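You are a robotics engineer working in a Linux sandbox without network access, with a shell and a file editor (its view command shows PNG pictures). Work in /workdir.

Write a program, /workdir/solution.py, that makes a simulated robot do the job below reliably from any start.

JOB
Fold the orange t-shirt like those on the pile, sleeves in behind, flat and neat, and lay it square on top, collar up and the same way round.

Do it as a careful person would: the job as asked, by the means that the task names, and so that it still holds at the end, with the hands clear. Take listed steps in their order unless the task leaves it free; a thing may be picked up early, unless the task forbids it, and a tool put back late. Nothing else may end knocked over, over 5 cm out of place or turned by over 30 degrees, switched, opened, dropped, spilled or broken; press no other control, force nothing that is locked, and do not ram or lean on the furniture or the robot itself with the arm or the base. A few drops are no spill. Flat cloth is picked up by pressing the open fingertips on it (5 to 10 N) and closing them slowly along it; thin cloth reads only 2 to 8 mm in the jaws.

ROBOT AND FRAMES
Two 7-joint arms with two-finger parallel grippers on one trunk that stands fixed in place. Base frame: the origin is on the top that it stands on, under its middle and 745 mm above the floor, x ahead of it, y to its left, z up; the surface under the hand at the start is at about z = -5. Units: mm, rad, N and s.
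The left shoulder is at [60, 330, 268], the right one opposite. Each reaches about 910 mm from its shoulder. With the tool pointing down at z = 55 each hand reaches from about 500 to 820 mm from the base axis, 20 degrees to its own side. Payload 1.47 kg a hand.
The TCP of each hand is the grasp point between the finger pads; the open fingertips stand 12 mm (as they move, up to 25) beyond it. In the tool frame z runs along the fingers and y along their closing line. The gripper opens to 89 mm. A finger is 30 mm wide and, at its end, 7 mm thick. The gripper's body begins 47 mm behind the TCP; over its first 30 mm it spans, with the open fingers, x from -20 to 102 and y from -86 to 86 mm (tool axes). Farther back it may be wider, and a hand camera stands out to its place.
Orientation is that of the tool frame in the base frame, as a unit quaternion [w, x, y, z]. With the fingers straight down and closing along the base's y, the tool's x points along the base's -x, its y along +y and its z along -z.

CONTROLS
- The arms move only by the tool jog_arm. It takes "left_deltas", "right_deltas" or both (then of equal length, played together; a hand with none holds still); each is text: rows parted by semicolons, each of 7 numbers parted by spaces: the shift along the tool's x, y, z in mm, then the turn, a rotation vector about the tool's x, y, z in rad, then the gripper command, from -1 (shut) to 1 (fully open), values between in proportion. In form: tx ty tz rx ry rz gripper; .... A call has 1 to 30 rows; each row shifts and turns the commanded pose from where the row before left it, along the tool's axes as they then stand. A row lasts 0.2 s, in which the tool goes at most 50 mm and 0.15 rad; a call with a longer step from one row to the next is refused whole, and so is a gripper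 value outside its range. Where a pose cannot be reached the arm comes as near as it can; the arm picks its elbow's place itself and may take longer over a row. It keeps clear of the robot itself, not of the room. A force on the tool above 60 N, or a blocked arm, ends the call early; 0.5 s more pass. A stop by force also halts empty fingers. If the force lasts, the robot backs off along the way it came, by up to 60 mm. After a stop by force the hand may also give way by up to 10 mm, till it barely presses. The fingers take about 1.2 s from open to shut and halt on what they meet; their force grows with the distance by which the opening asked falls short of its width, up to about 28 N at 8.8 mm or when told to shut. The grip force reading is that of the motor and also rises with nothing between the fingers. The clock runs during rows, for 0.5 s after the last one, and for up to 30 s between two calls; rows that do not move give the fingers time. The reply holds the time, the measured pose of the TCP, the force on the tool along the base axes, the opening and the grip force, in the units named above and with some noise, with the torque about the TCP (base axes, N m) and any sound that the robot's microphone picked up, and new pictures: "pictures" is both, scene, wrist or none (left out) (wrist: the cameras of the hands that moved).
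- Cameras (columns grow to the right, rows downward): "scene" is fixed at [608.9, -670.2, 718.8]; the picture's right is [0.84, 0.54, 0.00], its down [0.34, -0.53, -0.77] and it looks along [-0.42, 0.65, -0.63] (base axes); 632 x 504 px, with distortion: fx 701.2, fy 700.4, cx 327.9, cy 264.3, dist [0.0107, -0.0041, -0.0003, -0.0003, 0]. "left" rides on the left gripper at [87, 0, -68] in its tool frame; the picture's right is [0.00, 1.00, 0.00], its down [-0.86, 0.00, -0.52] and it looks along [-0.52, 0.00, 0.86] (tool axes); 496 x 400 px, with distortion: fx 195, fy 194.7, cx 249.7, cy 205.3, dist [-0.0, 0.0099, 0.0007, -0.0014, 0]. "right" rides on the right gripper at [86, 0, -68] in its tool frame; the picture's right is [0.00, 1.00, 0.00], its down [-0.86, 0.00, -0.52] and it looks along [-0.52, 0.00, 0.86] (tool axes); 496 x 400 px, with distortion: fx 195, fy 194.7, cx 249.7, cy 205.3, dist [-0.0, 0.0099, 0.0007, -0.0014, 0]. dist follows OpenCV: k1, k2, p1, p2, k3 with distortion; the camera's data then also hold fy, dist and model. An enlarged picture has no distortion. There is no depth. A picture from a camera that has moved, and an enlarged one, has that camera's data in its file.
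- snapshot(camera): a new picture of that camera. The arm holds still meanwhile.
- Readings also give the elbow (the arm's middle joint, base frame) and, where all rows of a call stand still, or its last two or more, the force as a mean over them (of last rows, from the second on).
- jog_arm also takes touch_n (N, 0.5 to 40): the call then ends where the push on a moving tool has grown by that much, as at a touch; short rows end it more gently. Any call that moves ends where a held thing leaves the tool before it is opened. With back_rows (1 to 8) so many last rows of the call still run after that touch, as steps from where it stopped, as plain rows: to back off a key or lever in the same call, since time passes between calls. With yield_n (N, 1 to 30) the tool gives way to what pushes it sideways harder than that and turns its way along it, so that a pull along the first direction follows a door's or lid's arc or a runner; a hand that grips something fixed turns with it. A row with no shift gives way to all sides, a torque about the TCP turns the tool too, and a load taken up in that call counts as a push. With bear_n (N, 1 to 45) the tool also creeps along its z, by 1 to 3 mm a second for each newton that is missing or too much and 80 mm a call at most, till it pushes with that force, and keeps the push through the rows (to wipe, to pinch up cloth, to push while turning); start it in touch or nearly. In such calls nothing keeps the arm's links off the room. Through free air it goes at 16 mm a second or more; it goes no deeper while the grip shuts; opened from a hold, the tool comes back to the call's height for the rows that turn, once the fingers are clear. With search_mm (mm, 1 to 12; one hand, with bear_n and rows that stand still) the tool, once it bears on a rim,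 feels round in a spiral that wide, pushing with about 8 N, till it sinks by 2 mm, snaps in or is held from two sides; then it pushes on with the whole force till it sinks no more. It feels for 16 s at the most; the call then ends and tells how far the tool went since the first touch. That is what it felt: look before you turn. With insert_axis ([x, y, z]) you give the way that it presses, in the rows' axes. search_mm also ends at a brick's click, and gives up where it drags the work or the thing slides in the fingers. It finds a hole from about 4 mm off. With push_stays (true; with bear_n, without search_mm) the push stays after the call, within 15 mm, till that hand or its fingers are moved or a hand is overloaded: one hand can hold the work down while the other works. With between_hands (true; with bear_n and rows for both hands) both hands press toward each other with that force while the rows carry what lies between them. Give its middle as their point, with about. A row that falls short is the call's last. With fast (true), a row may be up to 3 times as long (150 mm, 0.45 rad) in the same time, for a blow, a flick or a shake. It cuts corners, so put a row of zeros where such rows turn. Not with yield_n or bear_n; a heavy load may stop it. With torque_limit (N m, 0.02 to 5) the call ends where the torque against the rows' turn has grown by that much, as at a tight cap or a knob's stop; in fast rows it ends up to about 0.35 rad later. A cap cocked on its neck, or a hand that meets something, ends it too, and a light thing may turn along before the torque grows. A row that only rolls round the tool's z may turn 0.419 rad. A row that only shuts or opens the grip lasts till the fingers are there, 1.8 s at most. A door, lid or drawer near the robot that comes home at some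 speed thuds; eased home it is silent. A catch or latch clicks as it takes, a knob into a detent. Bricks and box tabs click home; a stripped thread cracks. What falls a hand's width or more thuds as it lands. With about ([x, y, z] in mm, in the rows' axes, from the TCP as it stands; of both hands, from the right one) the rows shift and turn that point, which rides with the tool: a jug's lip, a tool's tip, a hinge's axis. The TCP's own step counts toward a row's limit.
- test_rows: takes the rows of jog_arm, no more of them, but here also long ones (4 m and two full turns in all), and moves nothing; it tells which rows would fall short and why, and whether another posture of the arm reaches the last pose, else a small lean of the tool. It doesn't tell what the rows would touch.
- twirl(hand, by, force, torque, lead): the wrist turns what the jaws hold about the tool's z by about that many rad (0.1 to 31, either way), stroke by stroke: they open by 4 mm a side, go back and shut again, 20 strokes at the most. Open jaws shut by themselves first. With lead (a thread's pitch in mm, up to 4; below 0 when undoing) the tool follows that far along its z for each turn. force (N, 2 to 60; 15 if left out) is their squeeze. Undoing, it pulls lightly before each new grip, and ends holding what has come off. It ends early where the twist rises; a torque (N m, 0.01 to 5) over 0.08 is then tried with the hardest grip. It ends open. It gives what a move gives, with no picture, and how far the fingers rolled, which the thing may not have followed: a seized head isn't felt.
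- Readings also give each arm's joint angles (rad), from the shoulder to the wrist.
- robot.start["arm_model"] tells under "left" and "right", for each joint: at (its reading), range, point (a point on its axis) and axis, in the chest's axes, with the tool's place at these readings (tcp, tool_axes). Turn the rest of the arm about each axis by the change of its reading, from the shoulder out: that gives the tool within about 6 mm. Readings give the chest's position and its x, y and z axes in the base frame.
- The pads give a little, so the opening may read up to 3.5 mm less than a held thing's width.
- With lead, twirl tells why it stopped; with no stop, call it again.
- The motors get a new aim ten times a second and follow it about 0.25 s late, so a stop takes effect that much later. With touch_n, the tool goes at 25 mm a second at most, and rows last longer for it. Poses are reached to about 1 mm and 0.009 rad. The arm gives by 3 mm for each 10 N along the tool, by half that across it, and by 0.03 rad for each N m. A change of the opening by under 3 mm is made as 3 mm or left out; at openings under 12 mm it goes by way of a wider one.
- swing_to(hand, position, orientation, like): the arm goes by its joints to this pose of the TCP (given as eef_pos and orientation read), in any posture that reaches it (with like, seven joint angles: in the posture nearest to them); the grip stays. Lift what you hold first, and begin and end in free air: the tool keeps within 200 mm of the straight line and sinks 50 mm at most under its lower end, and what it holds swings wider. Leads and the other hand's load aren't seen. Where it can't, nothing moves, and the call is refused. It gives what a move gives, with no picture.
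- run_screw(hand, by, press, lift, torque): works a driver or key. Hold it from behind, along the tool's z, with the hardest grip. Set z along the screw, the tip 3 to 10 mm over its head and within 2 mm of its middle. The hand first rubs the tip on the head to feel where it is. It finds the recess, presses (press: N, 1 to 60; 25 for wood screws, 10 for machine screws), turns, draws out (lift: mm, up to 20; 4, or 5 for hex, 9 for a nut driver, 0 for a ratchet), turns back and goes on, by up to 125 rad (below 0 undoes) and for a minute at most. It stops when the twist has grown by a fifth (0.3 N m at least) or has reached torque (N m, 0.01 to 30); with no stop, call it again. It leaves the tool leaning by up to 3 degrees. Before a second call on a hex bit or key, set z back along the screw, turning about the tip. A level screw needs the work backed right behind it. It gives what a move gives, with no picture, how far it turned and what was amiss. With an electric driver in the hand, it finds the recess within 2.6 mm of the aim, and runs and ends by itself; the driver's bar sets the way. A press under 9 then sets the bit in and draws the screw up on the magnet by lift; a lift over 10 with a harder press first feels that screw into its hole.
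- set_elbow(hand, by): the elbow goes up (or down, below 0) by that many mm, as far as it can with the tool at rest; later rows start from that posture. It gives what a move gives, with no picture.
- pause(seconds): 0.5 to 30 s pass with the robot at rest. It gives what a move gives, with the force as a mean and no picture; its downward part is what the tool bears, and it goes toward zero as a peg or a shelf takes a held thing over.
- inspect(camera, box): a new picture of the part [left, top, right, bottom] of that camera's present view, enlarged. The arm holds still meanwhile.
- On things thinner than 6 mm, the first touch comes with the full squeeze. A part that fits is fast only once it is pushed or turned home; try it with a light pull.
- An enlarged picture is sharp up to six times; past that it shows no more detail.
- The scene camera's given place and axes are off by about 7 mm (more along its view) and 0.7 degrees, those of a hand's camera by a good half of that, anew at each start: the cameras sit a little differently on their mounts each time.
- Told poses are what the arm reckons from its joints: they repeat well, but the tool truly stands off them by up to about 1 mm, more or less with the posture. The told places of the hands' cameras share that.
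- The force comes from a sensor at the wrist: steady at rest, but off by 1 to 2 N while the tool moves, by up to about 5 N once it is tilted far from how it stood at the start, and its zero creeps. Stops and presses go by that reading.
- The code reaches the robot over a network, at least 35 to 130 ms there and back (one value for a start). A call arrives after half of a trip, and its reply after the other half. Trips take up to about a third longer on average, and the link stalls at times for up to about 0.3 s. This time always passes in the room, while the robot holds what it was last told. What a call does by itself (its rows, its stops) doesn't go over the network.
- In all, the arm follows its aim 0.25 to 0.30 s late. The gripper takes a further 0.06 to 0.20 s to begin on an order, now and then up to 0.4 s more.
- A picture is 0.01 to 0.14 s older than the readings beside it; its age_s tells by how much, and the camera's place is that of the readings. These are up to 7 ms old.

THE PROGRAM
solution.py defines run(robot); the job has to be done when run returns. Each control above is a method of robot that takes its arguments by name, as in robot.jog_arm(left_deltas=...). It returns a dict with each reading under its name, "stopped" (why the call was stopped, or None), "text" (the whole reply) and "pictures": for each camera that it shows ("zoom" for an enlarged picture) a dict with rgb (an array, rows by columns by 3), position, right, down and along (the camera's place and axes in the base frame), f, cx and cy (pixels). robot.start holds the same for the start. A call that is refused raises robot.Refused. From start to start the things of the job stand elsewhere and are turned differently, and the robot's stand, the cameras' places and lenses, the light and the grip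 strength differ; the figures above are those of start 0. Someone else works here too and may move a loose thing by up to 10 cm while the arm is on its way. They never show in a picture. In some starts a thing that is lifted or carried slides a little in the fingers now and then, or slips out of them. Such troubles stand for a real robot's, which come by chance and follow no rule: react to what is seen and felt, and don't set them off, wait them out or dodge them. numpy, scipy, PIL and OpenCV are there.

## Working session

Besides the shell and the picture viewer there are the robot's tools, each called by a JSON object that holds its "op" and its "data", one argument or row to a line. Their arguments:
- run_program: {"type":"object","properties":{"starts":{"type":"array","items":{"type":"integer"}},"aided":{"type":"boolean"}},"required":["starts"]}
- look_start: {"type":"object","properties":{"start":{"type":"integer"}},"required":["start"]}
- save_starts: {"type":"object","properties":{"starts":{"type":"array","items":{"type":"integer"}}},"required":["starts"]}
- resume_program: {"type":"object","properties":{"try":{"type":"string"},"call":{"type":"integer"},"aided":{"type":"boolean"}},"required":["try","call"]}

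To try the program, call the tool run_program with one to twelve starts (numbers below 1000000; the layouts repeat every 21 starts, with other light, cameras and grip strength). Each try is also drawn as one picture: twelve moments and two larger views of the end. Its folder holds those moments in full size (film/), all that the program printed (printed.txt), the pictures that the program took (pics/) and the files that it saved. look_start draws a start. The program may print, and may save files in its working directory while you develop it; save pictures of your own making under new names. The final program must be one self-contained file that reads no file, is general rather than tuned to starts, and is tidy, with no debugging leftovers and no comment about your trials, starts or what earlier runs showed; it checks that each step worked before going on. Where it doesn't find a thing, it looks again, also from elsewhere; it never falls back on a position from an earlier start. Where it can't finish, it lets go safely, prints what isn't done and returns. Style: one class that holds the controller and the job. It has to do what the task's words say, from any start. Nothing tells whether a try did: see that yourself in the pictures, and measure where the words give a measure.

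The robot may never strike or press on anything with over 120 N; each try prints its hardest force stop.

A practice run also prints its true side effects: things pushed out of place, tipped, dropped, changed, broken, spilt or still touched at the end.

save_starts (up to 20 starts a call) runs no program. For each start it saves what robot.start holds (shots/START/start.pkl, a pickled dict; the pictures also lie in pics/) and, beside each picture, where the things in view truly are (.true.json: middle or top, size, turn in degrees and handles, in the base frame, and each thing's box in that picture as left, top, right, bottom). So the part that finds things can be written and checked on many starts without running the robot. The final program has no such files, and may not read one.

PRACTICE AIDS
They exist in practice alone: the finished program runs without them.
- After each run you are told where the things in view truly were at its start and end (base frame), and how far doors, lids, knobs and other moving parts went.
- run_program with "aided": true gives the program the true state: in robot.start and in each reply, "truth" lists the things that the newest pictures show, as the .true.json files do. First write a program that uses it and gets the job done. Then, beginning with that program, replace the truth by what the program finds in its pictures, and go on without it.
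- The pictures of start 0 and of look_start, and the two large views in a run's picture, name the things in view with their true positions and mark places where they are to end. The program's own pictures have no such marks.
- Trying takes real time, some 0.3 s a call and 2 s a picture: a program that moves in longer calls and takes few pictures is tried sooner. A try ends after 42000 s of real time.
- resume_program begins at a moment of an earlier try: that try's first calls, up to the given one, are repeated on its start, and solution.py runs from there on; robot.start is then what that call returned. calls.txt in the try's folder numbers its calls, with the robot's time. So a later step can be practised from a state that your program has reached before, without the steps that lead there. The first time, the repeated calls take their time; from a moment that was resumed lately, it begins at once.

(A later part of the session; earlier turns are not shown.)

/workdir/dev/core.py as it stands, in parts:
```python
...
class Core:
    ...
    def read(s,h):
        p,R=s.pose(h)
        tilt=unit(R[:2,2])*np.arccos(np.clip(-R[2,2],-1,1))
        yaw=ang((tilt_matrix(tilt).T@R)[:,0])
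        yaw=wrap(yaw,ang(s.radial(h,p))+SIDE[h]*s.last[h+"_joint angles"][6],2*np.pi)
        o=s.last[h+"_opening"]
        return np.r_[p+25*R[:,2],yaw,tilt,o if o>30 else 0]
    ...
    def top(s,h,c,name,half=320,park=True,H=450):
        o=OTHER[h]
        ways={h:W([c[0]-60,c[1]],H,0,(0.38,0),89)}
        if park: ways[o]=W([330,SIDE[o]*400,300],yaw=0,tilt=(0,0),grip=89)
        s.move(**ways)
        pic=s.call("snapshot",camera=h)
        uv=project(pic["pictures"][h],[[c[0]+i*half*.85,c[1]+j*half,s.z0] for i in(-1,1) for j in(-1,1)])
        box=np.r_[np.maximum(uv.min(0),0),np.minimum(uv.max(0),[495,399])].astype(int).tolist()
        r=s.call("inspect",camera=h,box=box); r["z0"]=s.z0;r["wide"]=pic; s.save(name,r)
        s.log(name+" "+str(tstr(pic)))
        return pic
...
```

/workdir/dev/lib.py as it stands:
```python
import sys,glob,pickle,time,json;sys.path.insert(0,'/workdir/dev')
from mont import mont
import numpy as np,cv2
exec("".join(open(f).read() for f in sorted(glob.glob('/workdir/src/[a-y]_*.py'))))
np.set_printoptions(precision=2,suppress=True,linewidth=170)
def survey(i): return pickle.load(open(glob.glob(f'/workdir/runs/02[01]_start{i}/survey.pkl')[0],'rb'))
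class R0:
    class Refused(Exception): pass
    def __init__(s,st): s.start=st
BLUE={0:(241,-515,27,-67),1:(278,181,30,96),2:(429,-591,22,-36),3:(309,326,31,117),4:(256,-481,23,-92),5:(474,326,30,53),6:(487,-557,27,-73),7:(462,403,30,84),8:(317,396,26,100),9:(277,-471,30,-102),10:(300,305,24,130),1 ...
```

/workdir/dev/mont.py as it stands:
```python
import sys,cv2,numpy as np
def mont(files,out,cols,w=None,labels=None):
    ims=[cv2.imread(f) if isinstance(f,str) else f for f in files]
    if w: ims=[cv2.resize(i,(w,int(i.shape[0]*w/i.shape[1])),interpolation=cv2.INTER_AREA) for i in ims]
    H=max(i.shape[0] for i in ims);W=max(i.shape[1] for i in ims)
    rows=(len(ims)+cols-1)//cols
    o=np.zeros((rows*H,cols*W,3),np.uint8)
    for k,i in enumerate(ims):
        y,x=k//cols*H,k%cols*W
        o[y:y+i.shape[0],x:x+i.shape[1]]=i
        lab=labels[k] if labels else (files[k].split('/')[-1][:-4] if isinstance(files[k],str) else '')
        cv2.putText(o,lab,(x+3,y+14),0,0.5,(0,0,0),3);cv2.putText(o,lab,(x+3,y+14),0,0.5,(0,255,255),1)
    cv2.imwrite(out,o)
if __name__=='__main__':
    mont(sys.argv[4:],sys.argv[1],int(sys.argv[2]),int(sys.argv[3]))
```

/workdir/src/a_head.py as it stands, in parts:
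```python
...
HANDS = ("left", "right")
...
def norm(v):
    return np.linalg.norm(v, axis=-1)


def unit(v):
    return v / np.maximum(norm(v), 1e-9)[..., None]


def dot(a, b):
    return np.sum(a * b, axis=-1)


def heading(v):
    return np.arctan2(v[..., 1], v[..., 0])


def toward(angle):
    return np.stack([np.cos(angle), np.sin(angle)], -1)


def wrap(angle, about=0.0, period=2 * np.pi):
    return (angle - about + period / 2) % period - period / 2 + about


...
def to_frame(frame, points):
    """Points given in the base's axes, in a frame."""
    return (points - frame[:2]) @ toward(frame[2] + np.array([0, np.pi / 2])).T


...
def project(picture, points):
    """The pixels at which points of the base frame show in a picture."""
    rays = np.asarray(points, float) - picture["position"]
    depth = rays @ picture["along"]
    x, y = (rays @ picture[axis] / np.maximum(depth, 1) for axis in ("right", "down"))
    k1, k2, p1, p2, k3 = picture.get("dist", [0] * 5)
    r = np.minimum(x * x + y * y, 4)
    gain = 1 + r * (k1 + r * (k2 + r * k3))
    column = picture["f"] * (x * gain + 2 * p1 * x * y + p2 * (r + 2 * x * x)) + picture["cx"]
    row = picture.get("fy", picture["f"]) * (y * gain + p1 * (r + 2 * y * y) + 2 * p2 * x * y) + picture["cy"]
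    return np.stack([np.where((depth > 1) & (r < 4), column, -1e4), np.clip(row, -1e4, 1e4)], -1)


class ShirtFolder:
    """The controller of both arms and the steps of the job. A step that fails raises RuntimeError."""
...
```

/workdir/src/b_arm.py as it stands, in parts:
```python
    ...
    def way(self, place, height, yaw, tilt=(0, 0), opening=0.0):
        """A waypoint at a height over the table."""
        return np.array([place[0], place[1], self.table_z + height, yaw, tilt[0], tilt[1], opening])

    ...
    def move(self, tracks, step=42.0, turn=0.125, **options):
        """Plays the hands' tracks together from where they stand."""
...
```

View /workdir/dev/m.png

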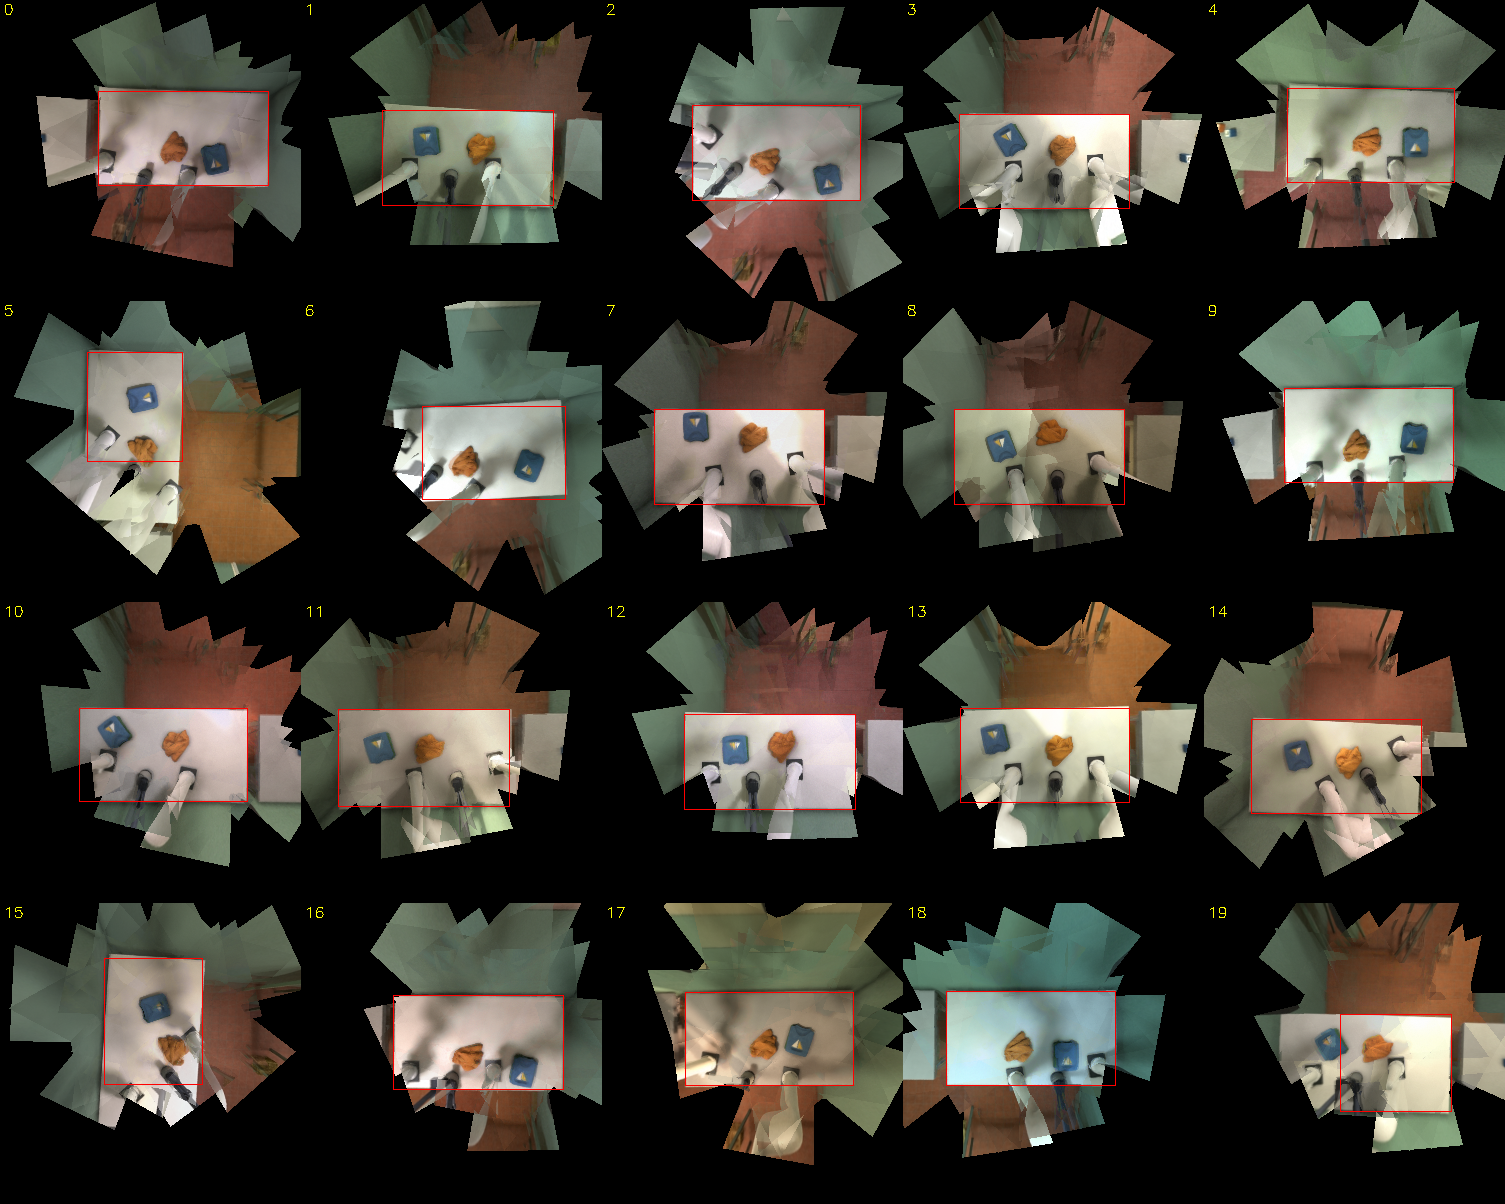

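```bash
cd /workdir && cat > /tmp/v.py <<'E'
import sys;sys.path.insert(0,'dev')
from lib import *
from scipy.optimize import least_squares
def rays(picture,pixels):
    lens=np.array([[picture['f'],0,picture['cx']],[0,picture.get('fy',picture['f']),picture['cy']],[0,0,1]])
    flat=cv2.undistortPoints(np.asarray(pixels,float).reshape(-1,1,2),lens,np.array(picture.get('dist',[0]*5),float))
    return np.c_[flat[:,0],np.ones(len(flat))]
def pose(p,m):
    A=np.array([p['right'],p['down'],p['along']]);return np.array(p['position'])+m[3:]@A,Rotation.from_rotvec(m[:3]/500).as_matrix()@A
def land(p,m,r,z):
    o,A=pose(p,m);d=r@A;return o[:2]+d[:,:2]*(z-o[2])/np.minimum(d[:,2:],-0.05)
def edges(p):
    g=cv2.GaussianBlur(p['rgb'][...,2].astype(np.float32),(0,0),1.2)
    dy,dx=np.gradient(g)
    e=cv2.Canny((dx*50).astype(np.int16),(dy*50).astype(np.int16),100,150,L2gradient=True)
    e[240:,:175]=e[240:,320:]=e[325:]=0
    r,c=np.nonzero(e);px=np.c_[c,r]
    n=unit(np.c_[dx[r,c],dy[r,c]])
    return rays(p,px),rays(p,px+n@[[0,1],[-1,0]])
res=[]
for i in range(20):
    t0=time.time();z=BLUE[i][2]-32.5
    S=survey(i);pics=[(k,r['pictures'][h]) for r in S for k,h in enumerate(HANDS)]
    E=[edges(p) for k,p in pics];Z=np.zeros(6)
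    P=np.vstack([land(p,Z,e[0],z) for (k,p),e in zip(pics,E)]);N=heading(np.vstack([land(p,Z,e[1],z) for (k,p),e in zip(pics,E)])-P)-np.pi/2
    stands=np.array([[60,330],[60,-330],[0,0]]);best=(0,)
    for a in np.arange(0,np.pi/2,0.01):
        sc=[];off=[]
        for n in a+np.arange(4)*np.pi/2:
            lo=(stands@toward(n)).max()+30
            d=P[abs(wrap(N-n))<0.12]@toward(n)
            h=np.convolve(np.histogram(d,200,(lo,lo+1200))[0],[1,2,2,2,1],'same')/2;h[5]+=30
            sc.append(h.max());off.append(lo+6*h.argmax()+3)
        if sum(sc)>best[0]:best=(sum(sc),a,np.array(off),sc)
    _,a,off,sc=best
    side=np.round((N-a)/(np.pi/2)).astype(int)%4
    def miss(x):
        P=np.vstack([land(p,x[6*k:6*k+6],e[0],z) for (k,p),e in zip(pics,E)])
        return dot(P,toward(x[12]+side*np.pi/2))-x[13:17][side]
    dist=np.concatenate([norm(np.c_[land(p,Z,e[0],z),e[0][:,0]*0]-p['position'])/500 for (k,p),e in zip(pics,E)])
    x=np.r_[np.zeros(12),a,off,0];keep=(abs(miss(x))<20*dist)&(abs(wrap(N-a,0,np.pi/2))<0.12)
    x=least_squares(lambda x:np.r_[((miss(x)/dist)[keep]-x[17]),x[:12]*float(sys.argv[1])],x,loss='soft_l1',f_scale=1.5).x
    out=[]
    for X in(x*0,x):
        C=[]
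        for k,p in pics:
            l=np.log(cv2.GaussianBlur(p['rgb'].astype(np.float32),(0,0),0.8)+6);w=l[...,0]-l[...,2];w-=np.median(w[l[...,2]>np.percentile(l[...,2],75)])
            cs=cv2.findContours(((w<-.3)).astype(np.uint8),cv2.RETR_EXTERNAL,cv2.CHAIN_APPROX_NONE)[0]
            if not cs:continue
            m=np.zeros(w.shape,np.uint8);c=max(cs,key=cv2.contourArea);cv2.drawContours(m,[c],0,1,-1)
            y=(w>0.35)&(m>0)
            if y.sum()>15:
                r,c=np.nonzero(y);C.append(land(p,X[6*k:6*k+6],rays(p,np.c_[c,r]),z+42).mean(0))
        C=to_frame(np.r_[BLUE[i][:2],np.radians(BLUE[i][3]+90)],np.array(C).reshape(-1,2));out+=[*C.mean(0),norm(C.std(0))]
    res.append(out)
    print(i,round(np.degrees(x[12]),1),(x[13:15]+x[15:17]).round(),np.array(sc,int),x[:12].round(1),x[17].round(1),np.median(abs(miss(x)/dist-x[17])[keep]).round(1),np.round(out,1),round(time.time()-t0,1))
res=np.delete(res,10,0);print(np.nanmean(res,0),np.nanstd(res,0))
E
python3 /tmp/v.py 1
```

```text
0 9.0 [ 751. 1348.] [1703  614 1465  803] [-1.9  1.8  1.5 -2.3  0.3  7.8  0.7  7.5 -5.7  2.5  0.9  3.3] 0.4 0.7 [-40.8 -14.2   4.5 -38.4  -8.4   4.2] 1.2
1 86.8 [1367.  765.] [ 494  523  767 3343] [ 0.3 -0.   6.3  0.6  0.9 -2.3  2.2 -2.1 -2.3  2.6  3.7  6.7] -1.5 0.6 [-43.2  -5.6   9.2 -41.8  -8.9   4.1] 1.0
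2 41.6 [ 760. 1361.] [2291  140 2001  837] [ 5.5  2.8  4.8 -0.8 -0.4  7.2  0.6 -1.5  0.2 -1.3  1.1 -2. ] 0.1 0.7 [-40.2 -12.8   9.3 -39.6 -11.7   4.1] 1.6
3 85.5 [1354.  755.] [ 541  578  936 3881] [ 0.3 -3.3  2.8 -1.1  2.6  5.1  1.5 -1.8  3.4 -1.1  3.1 -6.1] 0.2 0.6 [-40.3  -4.8   8.5 -39.5  -9.2   2.4] 1.4
4 85.9 [1352.  752.] [ 918 1004  589 2053] [ 4.7 -2.2 -1.8  1.3  0.2  5.6  2.  -1.3 -1.5  2.2  3.   6.1] 1.1 0.8 [-38.2  -4.9  11.4 -39.3  -7.8   3.9] 1.3
5 39.8 [1370.  766.] [1213  711  172 3344] [ 3.5 -3.3  7.9  1.  -1.6 -1.7  1.7 -8.4  9.9 -1.5 -0.2 13.9] -2.1 0.8 [-41.  -13.8   3.4 -40.7 -15.    2. ] 1.6
6 41.0 [ 756. 1353.] [2674   40 1875 1374] [ 1.7 -0.1  0.2 -1.7  1.   0.7 -0.6 -1.7 -4.7 -1.2 -2.   6.4] -0.0 0.7 [-37.7 -10.1   5.9 -39.5  -9.6   4.3] 0.9
7 80.6 [911. 745.] [ 575  611  683 3735] [ 2.8 -2.8  2.4 -0.5 -0.9  7.3 -2.5  0.1  4.2  5.7  0.4 12.1] 1.1 0.7 [-41.8  -5.7   7.5 -37.3  -2.9   4.7] 1.0
8 79.8 [1357.  758.] [ 868  466  566 3767] [ 3.  -1.   5.1  1.3  0.1 -0.7 -3.5 -1.4  3.6  1.1  2.5  6.7] 0.1 0.6 [-45.5 -13.    3.7 -42.9 -11.    2.9] 0.9
9 87.1 [1344.  745.] [ 761 1021  746 2475] [ 4.9  2.  -2.5 -2.8 -1.8  6.9  5.3  1.3 -3.4 -1.8  1.3  3.4] 2.6 0.8 [-30.2  -8.9   9.3 -36.7  -7.4   4.7] 1.0
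10 11.8 [ 754. 1351.] [3247  427  931 1208] [ 0.6 -0.1  0.8  1.6  1.2  0.3  1.7 -1.1  2.9 -2.3  5.3 -6.1] 1.2 0.7 [-32.1  -5.7   7.8 -33.6  -9.9   2.6] 1.1
11 79.5 [1357.  758.] [ 529  323  362 3546] [-6.4  3.6 -3.   0.6 -2.6  8.6  1.6  3.5  3.9 -2.4  0.8 -0.4] -0.7 0.6 [-42.2 -10.   12.9 -43.6  -8.5   3.3] 1.1
12 87.7 [1360.  761.] [ 515  455  599 3759] [-3.6 -1.3  3.2 -0.7  1.2  5.6  0.2  1.5 -4.8  1.9  0.4 -7.1] -0.2 0.7 [-42.4  -8.5   8.6 -44.5 -10.1   3.6] 1.5
13 86.2 [1359.  760.] [ 532  558  820 4071] [-3.3  0.9  1.2 -1.5  1.3 -5.7 -1.5 -0.1 -1.  -1.4  0.9 11.6] -0.6 0.7 [-42.6  -8.4   3.9 -42.9  -6.8   3.5] 1.2
14 58.9 [1359.  757.] [ 897  875  154 4408] [-0.8 -3.8  1.6 -2.3  0.5  0.5 -0.9 -3.9  4.2 -1.4  3.1  3.9] 0.7 0.7 [-42.8 -11.5   3.7 -40.5 -10.5   2.9] 1.1
15 44.0 [ 755. 1251.] [2402   30 1742 1662] [ 1.3 -1.5  1.4 -2.5 -2.4  7.   4.2 -4.4 -0.2  1.7  0.8  5.1] 0.5 0.7 [-44.7 -16.    8.8 -42.5 -13.4   5.4] 1.0
16 88.5 [1368.  765.] [ 374  899  910 2791] [-0.5  4.8  0.7  1.9  3.5  3.2 -1.  -2.5  1.4  2.9  1.4 -7.9] -1.8 0.7 [-33.8  -8.4   5.2 -35.5 -14.1   1.4] 1.5
17 11.3 [ 758. 1357.] [3029  418 1061  819] [ 1.5  1.2  2.8 -0.6  5.1 -2.7  0.2 -0.3  2.8 -0.4  1.   5. ] -0.5 0.7 [-38.6  -9.7   8.8 -39.8 -11.5   3.5] 1.0
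18 80.9 [1364.  761.] [1089 1269  523 2435] [ 0.2 -2.9  4.  -0.5  1.2  5.3  0.2 -3.3 -1.4 -1.9 -4.4 -7.5] -1.0 0.7 [-39.8 -10.    7.  -36.9 -11.2   4.5] 1.0
19 83.6 [1368.  764.] [ 157  429 1015 3749] [-4.2  1.4  1.4 -4.7  1.6 -7.6 -0.2  1.2  4.8  0.7  0.5  5.3] -0.9 0.6 [-42.9 -11.6   6.8 -42.3  -9.8   4.1] 1.1
[-40.44  -9.89   7.28 -40.21  -9.89   3.66] [3.57 3.15 2.66 2.47 2.72 0.97]
```

```bash
cd /workdir && cat > /tmp/t.py <<'E'

import pickle,os,sys,time
def run(robot):
    s=ShirtFolder(robot); out=[robot.start]
    y0={h:s.state[h][3] for h in HANDS}
    for f in (.8,.4,0,-.4):
        s.move({h:[s.way(s.state[h],450,y0[h]*f,opening=89)] for h in HANDS},pictures="wrist"); a=s.reading
        s.move({h:[s.state[h]] for h in HANDS},pictures="wrist"); s.reading['early']=a; out.append(s.reading)
    pickle.dump(out,open('survey.pkl','wb'))
E
cat src/a_head.py src/b_arm.py /tmp/t.py > solution.py; python3 - <<'E'
import sys;sys.path.insert(0,'/workdir/dev')
from lib import *
for i in (0,5,13):
    S=survey(i)
    for r in S[:3]:
        print({k:v for k,v in r['pictures']['right'].items() if k not in('rgb','right','down','along')})
E
```

```text
{'position': array([ 275.5, -471.3,  377.1]), 'f': 195.0, 'cx': 249.7, 'cy': 205.3, 'fy': 194.7, 'dist': array([-0.  ,  0.01,  0.  , -0.  ,  0.  ]), 'model': 'radial', 'age_s': 0.031}
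{'position': array([ 292. , -522.4,  537.8]), 'f': 195.0, 'cx': 249.7, 'cy': 205.3, 'fy': 194.7, 'dist': array([-0.  ,  0.01,  0.  , -0.  ,  0.  ]), 'model': 'radial', 'age_s': 0.049}
{'position': array([ 389.4, -554.7,  537. ]), 'f': 195.0, 'cx': 249.7, 'cy': 205.3, 'fy': 194.7, 'dist': array([-0.  ,  0.01,  0.  , -0.  ,  0.  ]), 'model': 'radial', 'age_s': 0.024}
{'position': array([ 346.7, -329.4,  366.7]), 'f': 195.0, 'cx': 249.7, 'cy': 205.3, 'fy': 194.7, 'dist': array([-0.  ,  0.01,  0.  , -0.  ,  0.  ]), 'model': 'radial', 'age_s': 0.085}
{'position': array([ 363.4, -278.9,  537.9]), 'f': 195.0, 'cx': 249.7, 'cy': 205.3, 'fy': 194.7, 'dist': array([-0.  ,  0.01,  0.  , -0.  ,  0.  ]), 'model': 'radial', 'age_s': 0.102}
{'position': array([ 461.6, -247. ,  536.6]), 'f': 195.0, 'cx': 249.7, 'cy': 205.3, 'fy': 194.7, 'dist': array([-0.  ,  0.01,  0.  , -0.  ,  0.  ]), 'model': 'radial', 'age_s': 0.103}
{'position': array([ 348.1, -156.6,  366.5]), 'f': 195.0, 'cx': 249.7, 'cy': 205.3, 'fy': 194.7, 'dist': array([-0.  ,  0.01,  0.  , -0.  ,  0.  ]), 'model': 'radial', 'age_s': 0.023}
{'position': array([ 364.6, -105.4,  538.1]), 'f': 195.0, 'cx': 249.7, 'cy': 205.3, 'fy': 194.7, 'dist': array([-0.  ,  0.01,  0.  , -0.  ,  0.  ]), 'model': 'radial', 'age_s': 0.044}
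{'position': array([461.6, -73.6, 537.3]), 'f': 195.0, 'cx': 249.7, 'cy': 205.3, 'fy': 194.7, 'dist': array([-0.  ,  0.01,  0.  , -0.  ,  0.  ]), 'model': 'radial', 'age_s': 0.041}
```

{"op": "run_program", "data": {
  "starts": [0,5,13,9],
  "aided": true
}}

```text
start 0: the program ran to its end; ended at 13 s after 8 calls; force stops 0; side effects: none; picture: runs/022_start0/film.png
truly, at the start (base frame, mm): orange t-shirt middle [255.0, -180.0, 21.0], its own corners (two of the hem, then the upper outer ends) [[271.0, -169.0, -3.0], [204.0, -164.0, -3.0], [162.0, -161.0, 1.0], [353.0, -169.0, -4.0]], the middle of its top edge [161.0, -114.0, -3.0], 24% lying open; folded blue t-shirt middle [241.0, -515.0, 27.0], turned -67.0 degrees; folded green t-shirt middle [249.0, -501.0, 5.0], turned -70.0 degrees
truly, at the end (base frame, mm): orange t-shirt middle [255.0, -180.0, 21.0], its own corners (two of the hem, then the upper outer ends) [[271.0, -169.0, -3.0], [204.0, -164.0, -3.0], [162.0, -161.0, 1.0], [353.0, -169.0, -4.0]], the middle of its top edge [161.0, -114.0, -3.0], 24% lying open

start 5: the program ran to its end; ended at 14 s after 8 calls; force stops 0; side effects: none; picture: runs/022_start5/film.png
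truly, at the start (base frame, mm): orange t-shirt middle [176.0, 55.0, 25.0], its own corners (two of the hem, then the upper outer ends) [[163.0, 69.0, 0.0], [165.0, 3.0, 0.0], [167.0, -39.0, 4.0], [153.0, 151.0, 0.0]], the middle of its top edge [121.0, -46.0, 0.0], 24% lying open; folded blue t-shirt middle [474.0, 326.0, 30.0], turned 53.0 degrees; folded green t-shirt middle [458.0, 326.0, 9.0], turned 50.0 degrees
truly, at the end (base frame, mm): orange t-shirt middle [176.0, 55.0, 25.0], its own corners (two of the hem, then the upper outer ends) [[163.0, 69.0, 0.0], [165.0, 3.0, 0.0], [167.0, -39.0, 4.0], [153.0, 151.0, 0.0]], the middle of its top edge [121.0, -46.0, 0.0], 24% lying open; folded blue t-shirt middle [474.0, 326.0, 30.0], turned 53.0 degrees

start 13: the program ran to its end; ended at 14 s after 8 calls; force stops 0; side effects: none; picture: runs/022_start13/film.png
truly, at the start (base frame, mm): orange t-shirt middle [224.0, -48.0, 16.0], its own corners (two of the hem, then the upper outer ends) [[205.0, -49.0, -8.0], [259.0, -87.0, -8.0], [294.0, -111.0, -4.0], [134.0, -7.0, -9.0]], the middle of its top edge [271.0, -152.0, -8.0], 24% lying open; folded blue t-shirt middle [351.0, 439.0, 22.0], turned 99.0 degrees; folded green t-shirt middle [340.0, 427.0, 1.0], turned 96.0 degrees
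truly, at the end (base frame, mm): orange t-shirt middle [224.0, -48.0, 16.0], its own corners (two of the hem, then the upper outer ends) [[205.0, -49.0, -8.0], [259.0, -87.0, -8.0], [294.0, -111.0, -4.0], [134.0, -7.0, -9.0]], the middle of its top edge [271.0, -152.0, -8.0], 24% lying open

start 9: the program ran to its end; ended at 14 s after 8 calls; force stops 0; side effects: none; picture: runs/022_start9/film.png
truly, at the start (base frame, mm): orange t-shirt middle [240.0, -14.0, 24.0], its own corners (two of the hem, then the upper outer ends) [[258.0, -7.0, 0.0], [195.0, 14.0, 0.0], [154.0, 26.0, 4.0], [339.0, -25.0, 0.0]], the middle of its top edge [164.0, 72.0, 0.0], 24% lying open; folded blue t-shirt middle [277.0, -471.0, 30.0], turned -102.0 degrees; folded green t-shirt middle [287.0, -474.0, 9.0], turned -105.0 degrees
truly, at the end (base frame, mm): orange t-shirt middle [240.0, -14.0, 24.0], its own corners (two of the hem, then the upper outer ends) [[258.0, -7.0, 0.0], [195.0, 14.0, 0.0], [154.0, 26.0, 4.0], [339.0, -25.0, 0.0]], the middle of its top edge [164.0, 72.0, 0.0], 24% lying open
```

```bash
cd /workdir && python3 - <<'E'
import sys;sys.path.insert(0,'/workdir/dev')
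from lib import *
for i in (0,5,13,9):
    S=pickle.load(open(f'runs/022_start{i}/survey.pkl','rb'))
    for h in HANDS:
      o=[]
      for r in S[1:]:
        a,b=r['early']['pictures'][h],r['pictures'][h]
        m=np.zeros((400,496),np.uint8);m[:235]=1
        _,W=cv2.findTransformECC(a['rgb'][...,2].astype(np.float32),b['rgb'][...,2].astype(np.float32),np.eye(2,3,dtype=np.float32),cv2.MOTION_EUCLIDEAN,(3,50,1e-5),m,3)
        o.append([norm(a['position']-b['position']),1000*norm(np.array(a['right'])-b['right']),1000*W[0,1]])
      print(i,h,np.round(o,1).tolist(),b['f'],b['cx'],b['cy'],np.array(b['dist']).round(4).tolist())
E
sed -i "s/for i in range(20):/for i in (0,5,13,9):/; s/S=survey(i);/S=pickle.load(open(f'runs\/022_start{i}\/survey.pkl','rb'));/; s/res=np.delete(res,10,0);//" /tmp/v.py; python3 /tmp/v.py 1
```

```text
0 left [[1.6, 8.2, -0.3], [2.1, 0.2, -2.2], [1.7, 10.3, 8.0], [1.5, 2.8, 4.2]] 195.0 249.7 205.3 [-0.0, 0.0099, 0.0007, -0.0014, 0.0]
0 right [[0.7, 10.8, 4.4], [0.5, 0.2, -0.9], [1.0, 7.4, -4.4], [0.9, 3.0, 2.4]] 195.0 249.7 205.3 [-0.0, 0.0099, 0.0007, -0.0014, 0.0]
5 left [[0.8, 16.3, -14.6], [1.5, 10.4, -10.2], [0.9, 4.6, -0.6], [2.3, 10.5, 9.1]] 195.0 249.7 205.3 [-0.0, 0.0099, 0.0007, -0.0014, 0.0]
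5 right [[1.6, 3.7, -3.8], [1.3, 2.0, -2.6], [1.6, 4.2, -1.7], [0.2, 1.4, 0.2]] 195.0 249.7 205.3 [-0.0, 0.0099, 0.0007, -0.0014, 0.0]
13 left [[1.4, 0.2, 0.6], [0.5, 1.4, 0.5], [2.0, 7.9, -7.4], [0.9, 3.2, 2.6]] 195.0 249.7 205.3 [-0.0, 0.0099, 0.0007, -0.0014, 0.0]
13 right [[1.2, 5.2, -3.8], [1.1, 6.6, 4.5], [1.8, 7.1, 1.5], [1.5, 3.0, -4.0]] 195.0 249.7 205.3 [-0.0, 0.0099, 0.0007, -0.0014, 0.0]
9 left [[2.5, 10.6, -6.7], [1.3, 10.9, 1.0], [1.6, 7.2, -5.6], [1.5, 1.2, -0.1]] 195.0 249.7 205.3 [-0.0, 0.0099, 0.0007, -0.0014, 0.0]
9 right [[1.4, 1.7, 1.6], [0.5, 6.7, -4.3], [1.6, 12.8, 11.3], [1.6, 6.9, 1.5]] 195.0 249.7 205.3 [-0.0, 0.0099, 0.0007, -0.0014, 0.0]
0 9.0 [ 750. 1348.] [1733  619 1446  816] [-1.8  1.7  1.4 -2.7  0.3  6.9  1.   6.4 -5.9  0.9  0.8  2.4] 1.2 0.7 [-40.5 -14.3   4.3 -38.5  -8.6   4. ] 1.6
5 39.7 [1369.  765.] [1223  697  177 3337] [ 3.6 -3.4  8.   0.9 -1.7 -2.2  1.2 -7.6  9.8 -0.6  0.6 13.1] -1.4 0.8 [-41.1 -13.8   3.2 -40.9 -15.1   2. ] 1.9
13 86.1 [1361.  761.] [ 531  561  822 4073] [-3.6  1.1  0.8 -1.1  1.8 -6.9 -1.5 -0.7 -0.8 -2.   1.2 10.8] -0.7 0.7 [-42.4  -8.4   3.9 -42.7  -7.6   3.4] 1.2
9 87.1 [1353.  752.] [ 749 1034  781 2523] [ 3.9  2.5 -2.6 -2.2  0.2  5.7  3.8  0.8 -3.7 -2.9  3.4  1.1] 1.0 0.8 [-30.   -9.9   8.7 -37.4  -9.1   4.7] 1.2
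[-38.53 -11.58   5.05 -39.86 -10.07   3.52] [4.94 2.51 2.17 2.07 2.93 1.  ]
```

```bash
cd /workdir && python3 - <<'E'
s=open('/tmp/v.py').read()
s=s.replace("for i in (0,5,13,9):","for i in range(20):").replace("S=pickle.load(open(f'runs/022_start{i}/survey.pkl','rb'));","S=survey(i);")
s=s.replace("o,A=pose(p,m);d=r@A;","o,A=pose(p,m[:6]);q=r[:,:2];d=np.c_[q*(1+m[6]/500+m[7]/500*dot(q,q)[:,None])+m[8:10]/500,r[:,2]]@A;")
s=s.replace("Z=np.zeros(6)","Z=np.zeros(10)").replace("6*k:6*k+6","10*k:10*k+10").replace("x[12]","x[20]").replace("x[13:17]","x[21:25]").replace("x[17]","x[25]").replace("x[:12]","x[:20]").replace("np.zeros(12)","np.zeros(20)").replace("x[13:15]+x[15:17]","x[21:23]+x[23:25]")
s=s.replace("if y.sum()>15:","if y.sum()>25 and m[:2].sum()==0 and m[:,:2].sum()==0 and m[:,-2:].sum()==0 and m[245:].sum()==0:").replace("np.array(sc,int),","").replace("print(np.nanmean(res","res=np.delete(res,10,0);print(np.nanmean(res").replace("x[:20].round(1)","x[:20].round().astype(int)")
open('/tmp/v2.py','w').write(s)
E
python3 /tmp/v2.py 0.7
```

```text
0 9.0 [ 747. 1344.] [ 3  4  1 -3 -1  4 -5  1  3 -5  3  8 -6  2 -1  4 -2  0  1 -2] 0.5 0.7 [-40.2 -16.    4.4 -37.1  -8.9   4.6] 2.7
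1 86.7 [1366.  765.] [-1  1  6 -1  1 -2  0 -1  2  1  5 -1 -3  0  4  8  0  1  3 -3] -1.9 0.6 [-44.1 -10.1   2.8 -42.2 -11.2   1.4] 2.5
2 41.6 [ 760. 1361.] [ 5  3  4 -1 -1  8  0  1  1  1  0  0  0 -1  0 -3 -2  0  2  2] -0.1 0.7 [-42.1 -10.2   2.9 -42.5 -11.5   1.7] 3.3
3 85.5 [1354.  756.] [ 0 -3  3 -2  2  5  0  0  1  1  0 -2  3 -2  3 -4  1  0  1  2] 0.3 0.6 [-40.8  -9.7   5.8 -39.8 -10.7   1.5] 4.7
4 85.9 [1360.  760.] [ 5 -1 -2  1  1  2 -2 -1  2  0  2 -1 -2  2  0 -5 -8  0  0  3] -0.7 0.8 [-40.7  -6.5   8.8 -40.2  -9.8   1.9] 2.8
5 40.5 [1379.  779.] [  4  -7  13  -2  -2 -16 -10  -4   2  -1  10 -11  15  -3  -7  35   4   6   2  -8] -7.3 0.8 [-41.  -13.8   3.4 -40.5 -16.1   3.7] 3.1
6 40.9 [ 756. 1353.] [ 0  0  0 -1  0  2  0  0  0  2  1  0 -5 -1 -2  2 -4  0  1 -1] -0.4 0.7 [-38.5 -11.8   4.1 -40.2 -10.5   3.6] 1.7
7 80.6 [913. 747.] [ 4 -2  2 -2 -1  4 -2  0  2 -1 -3  1  4  4  1 13  2  0  2  0] 0.8 0.7 [-37.7  -3.1   5.5 -36.1  -4.7   2.4] 2.2
8 79.8 [1357.  758.] [ 3  0  5  0  0 -2  0  0  2  0  0 -1  3 -2  3  3 -2  1  3 -3] 0.4 0.6 [-47.1 -13.    3.  -43.7 -11.7   2.2] 2.1
9 87.1 [1348.  749.] [ 6  3 -3 -4 -4  2 -5  1  3  0  5  2 -4 -3  1  2 -2  0  2  1] 1.3 0.8 [-29.5 -11.9   7.8 -36.   -8.9   3.7] 2.6
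10 11.8 [ 753. 1351.] [ 3  0  1 -1  3 -3 -2 -1  2 -4  2 -1  3 -3  4 -8 -2  0  1  0] 1.1 0.7 [-35.1  -7.8   3.7 -34.8  -9.1   1.9] 3.1
11 79.5 [1357.  759.] [-6  4 -3  0 -3  5 -3 -1  1  0 -4  4  4 -3  0 12 10  0  1  6] -1.1 0.6 [-40.  -18.7   4.1 -43.6 -10.7   1.7] 2.6
12 87.7 [1359.  760.] [ -4  -1   3  -1   1   9   2   0   1   1   2   1  -5   5   2 -13  -4  -1  -3  -3] -0.2 0.6 [-43.4 -15.6   0.9 -44.9 -12.4   0.7] 3.5
13 86.1 [1355.  757.] [ -5   1   1  -3   1  -1   3   0   1   2   6   1  -1  -4   2   5  -5   1   3 -10] -0.2 0.7 [-42.3  -7.8   4.  -43.2  -8.4   1.4] 2.0
14 58.8 [1361.  759.] [-3 -3  1 -3  1  1  1 -1  0  2 -1 -3  3 -3  3  2 -1  0  2  0] 0.3 0.7 [-42.  -12.1   3.  -40.7 -11.6   2.3] 1.8
15 43.9 [ 756. 1188.] [ 1 -1  1 -3 -2  8  1  0  1 -1  4 -4  0  2  0  3 -3  0  1  1] -0.0 0.7 [-45.2 -17.    9.  -43.6 -14.1   4.7] 1.8
16 88.4 [1364.  761.] [-1  5  0  0  3  6  0  1  2  1 -1 -2  1  3  2 -5  2  0  1 -1] -0.7 0.7 [-33.2  -9.8   5.8 -35.5 -13.8   1.3] 1.8
17 11.2 [ 758. 1357.] [ 1  1  2 -2  5 -2  1  0  1  1  1  0  2 -1  1  6  0  0  1 -1] -0.6 0.7 [-41.1 -13.3   5.  -40.5 -13.1   1.6] 1.7
18 80.9 [1357.  755.] [ 5 -2  4 -2  0  5 -2  3  3 -4  1 -4 -1 -2 -5 -3  2  1  0 -1] 0.3 0.7 [-37.4 -11.7   6.1 -35.2 -12.1   3.4] 1.8
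19 83.6 [1366.  762.] [-5  2  1 -7  1 -1  4  0  2  1 -1  2  4 -1  0  7  0  0  2  0] -0.9 0.6 [-42.5 -10.5   7.2 -44.3 -11.2   0.9] 1.9
[-40.46 -11.71   4.92 -40.51 -11.13   2.35] [3.95 3.63 2.13 3.1  2.41 1.19]
```

```bash
cd /workdir && python3 - <<'E'
s=open('/tmp/v2.py').read()
a=s.index("    x=least_squares"); 
s=s[:a]+'''    Y=[]
    for k,p in pics:
            l=np.log(cv2.GaussianBlur(p['rgb'].astype(np.float32),(0,0),0.8)+6);w=l[...,0]-l[...,2];w-=np.median(w[l[...,2]>np.percentile(l[...,2],75)])
            cs=cv2.findContours(((w<-.3)).astype(np.uint8),cv2.RETR_EXTERNAL,cv2.CHAIN_APPROX_NONE)[0]
            if not cs:continue
            m=np.zeros(w.shape,np.uint8);c=max(cs,key=cv2.contourArea);cv2.drawContours(m,[c],0,1,-1)
            R=l[...,0];inner=cv2.erode(m,np.ones((7,7),np.uint8))>0
            if inner.sum()<100:continue
            R=np.exp(R);y=inner&(R>(np.median(R[inner])+np.percentile(R[inner],98.5))/2)
            if y.sum()>40 and m[:2].sum()==0 and m[:,:2].sum()==0 and m[:,-2:].sum()==0 and m[240:].sum()==0:
                r,c=np.nonzero(y);Y.append((k,p,rays(p,np.c_[c,r]).mean(0)[None]))
    row=[]
    for pw,sub,pr,pi,ws in [(1,1,1e3,1e3,0),(1,1,1,1e3,0),(2,.3,1,1e3,0),(2,.1,1,1e3,0),(2,.3,1,1.5,0),(2,.1,1,1.5,0),(2,.1,1,1e3,3),(2,.1,1,1.5,3)]:
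        def sail(x): return np.array([land(p,x[10*k:10*k+10],r,x[28])[0] for k,p,r in Y]).reshape(-1,2)
        def f(x):
            m=(miss(x)/dist)[keep]-x[25]
            return np.r_[m/np.sqrt(1+(m/3)**2)**.5*sub/np.maximum(dist[keep],1)**(pw-1),x[:20]*np.tile([pr]*6+[pi]*4,2)/3,x[25]*3,(sail(x)-x[26:28]).ravel()*max(ws/3,1e-2)]
        X=least_squares(f,np.r_[x,BLUE[i][:2],z+42],max_nfev=12).x
        C=sail(X);c=to_frame(np.r_[BLUE[i][:2],np.radians(BLUE[i][3]+90)],C)
        row.append([*c.mean(0),X[28]-z,norm(c.std(0))])
    res.append(row)
res=np.delete(res,[7,10],0);print(np.c_[np.nanmedian(res,0),np.nanmean(abs(res-np.nanmedian(res,0)),0)]);print(res[:,[0,3,5,7]].reshape(len(res),-1).round(1))
'''
open('/tmp/v3.py','w').write(s)
E
time python3 /tmp/v3.py
```

```text
[[   -39.04      3.97     35.29      2.49  16993.35  63361.02 115174.78      1.63]
 [   -39.19      3.93     30.73      0.43     65.03    248.87    457.63      0.41]
 [   -39.1       3.59     30.38      0.44      1.57      1.91      3.08      0.42]
 [   -38.94      3.57     31.34      0.41    234.28    897.51   1652.49      0.5 ]
 [   -39.18      4.16     31.2       0.41    173.95    684.12   1252.68      0.42]
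 [   -39.14      3.24     31.21      0.4     127.8     496.05    911.99      0.49]
 [   -38.96      3.86     31.58      0.36    177.97    681.36   1254.37      0.26]
 [   -39.05      3.41     31.21      0.34    751.54   2938.64   5402.7       0.24]]
[[    -36.6       2.6      42.6       4.9     -38.6       6.7      36.1       1.4     -38.7       6.8      35.7       1.4     -39.        7.3      35.5       0.7]
 [    -39.6       1.8      29.2       2.2     -37.9       1.2      30.5       0.2     -37.9       1.6      31.        0.2     -37.9       1.6      31.        0.2]
 [    -42.5       0.2      22.1       0.7     -42.3       1.5      27.6       0.4     -42.2       1.7      28.        0.3     -42.2       1.6      27.8       0.2]
 [    -45.9      -7.2       2.2       1.8     -39.9       3.       28.8       0.7     -40.        2.6      28.5       0.7     -39.9       3.       28.8       0.6]
 [    -63.7     -15.2     -21.        4.3     -44.5       1.       21.9       0.2     -44.1       1.4      22.9       0.2     -44.        1.5      23.1       0.1]
 [    -41.3       4.7      24.3       1.4     -40.5       4.6      32.1       0.4     -40.6       4.7      32.9       0.4     -40.5       4.7      33.5       0.4]
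 [    -36.6       3.7      34.8       2.8     -37.5       4.2      34.1       1.9     -37.6       4.1      34.1       1.8     -38.        4.5      33.6       0.6]
 [    -43.3       4.3      38.5       3.2     -39.4       4.6      36.5       0.7     -39.4       4.6      36.1       0.8     -39.1       4.6      35.2       0.4]
 [    -28.        5.2      36.        8.3     -35.3       6.5      35.3       2.6     -35.6       6.4      35.        2.6     -36.6       6.8      34.3       1. ]
 [    -38.1      12.8      65.8       2.      -40.6       0.2      28.5       0.4     -40.4       0.1      27.6       0.3     -40.4       0.2      27.7       0.3]
 [    -37.5       1.6      35.7       1.1     -36.2       2.5      29.6       0.5     -36.1       2.5      29.5       0.4     -36.1       2.4      29.3       0.4]
 [    -39.       19.6      56.4       3.      -39.        2.9      30.6       0.      -38.9       3.8      31.4       0.      -38.9       3.8      31.4       0. ]
 [    -39.1       5.3      34.9       2.1     -38.4       5.7      35.5       1.4     -38.4       5.7      35.7       1.3     -38.6       5.9      36.1       0.7]
 [    -39.2       2.9      33.1       7.7     -37.6       5.4      35.5       1.3     -37.7       5.5      35.3       1.3     -37.7       5.4      35.3       0.9]
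 [    -28.7       9.       45.4       4.6     -40.5       1.7      30.3       0.2     -40.7       1.7      30.4       0.3     -40.9       1.7      30.1       0.2]
 [    -39.9       2.3       9.5       1.4     -38.8       4.5      24.4       0.4     -38.9       4.3      23.4       0.5     -38.9       4.3      23.7       0.3]
 [    -16.5      11.4      69.5       3.1     -40.1       1.2      33.5       0.1     -40.6       1.1      33.        0.1     -40.6       1.1      32.9       0. ]
 [ 305746.7 1140418.7 2072925.2       0.     4150.4   16128.1   29718.5       0.    -2312.3   -8895.8  -16327.8       0.   -13541.7  -52861.1  -97162.3       0. ]]
real	4m8.678s
user	6m4.290s
sys	0m0.992s
```

```bash
cd /workdir && ls runs/014_start0 runs/019_start37 runs/018* | head -70; ls -d runs/011* runs/013* runs/017* runs/019* | tr '\n' ' '; python3 -c "
import pickle;s=pickle.load(open('shots/0/start.pkl','rb'));print(s['arm_model']['left']['range'],s['arm_model']['right']['range'])"
```

```text
runs/014_start0:
calls.txt
d_cross.pkl
film
film.png
log.txt
pics
printed.txt
solution.py

runs/018_start0:
calls.txt
e_end.pkl
film
film.png
log.txt
pics
printed.txt
solution.py

runs/019_start37:
a_sleeves.pkl
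b_flat0.pkl
b_flat1.pkl
b_flat2.pkl
calls.txt
film
film.png
hang0.pkl
hang1.pkl
hang2.pkl
laid.pkl
log.txt
pics
printed.txt
solution.py
runs/011_start0 runs/011_start16 runs/011_start21 runs/011_start25 runs/011_start30 runs/011_start37 runs/011_start4 runs/011_start42 runs/011_start46 runs/011_start51 runs/011_start58 runs/011_start9 runs/013_start0 runs/017_start0 runs/019_start0 runs/019_start16 runs/019_start21 runs/019_start25 runs/019_start30 runs/019_start37 runs/019_start4 runs/019_start42 runs/019_start46 runs/019_start51 runs/019_start58 runs/019_start9 [[-3.05433, 3.05433], [-2.02458, 2.05949], [-3.05433, 3.05433], [-0.05236, 3.15905], [-3.05433, 3.05433], [-1.65806, 3.10669], [-3.05433, 3.05433]] [[-3.05433, 3.05433], [-2.02458, 2.05949], [-3.05433, 3.05433], [-0.05236, 3.15905], [-3.05433, 3.05433], [-1.65806, 3.10669], [-3.05433, 3.05433]]
```

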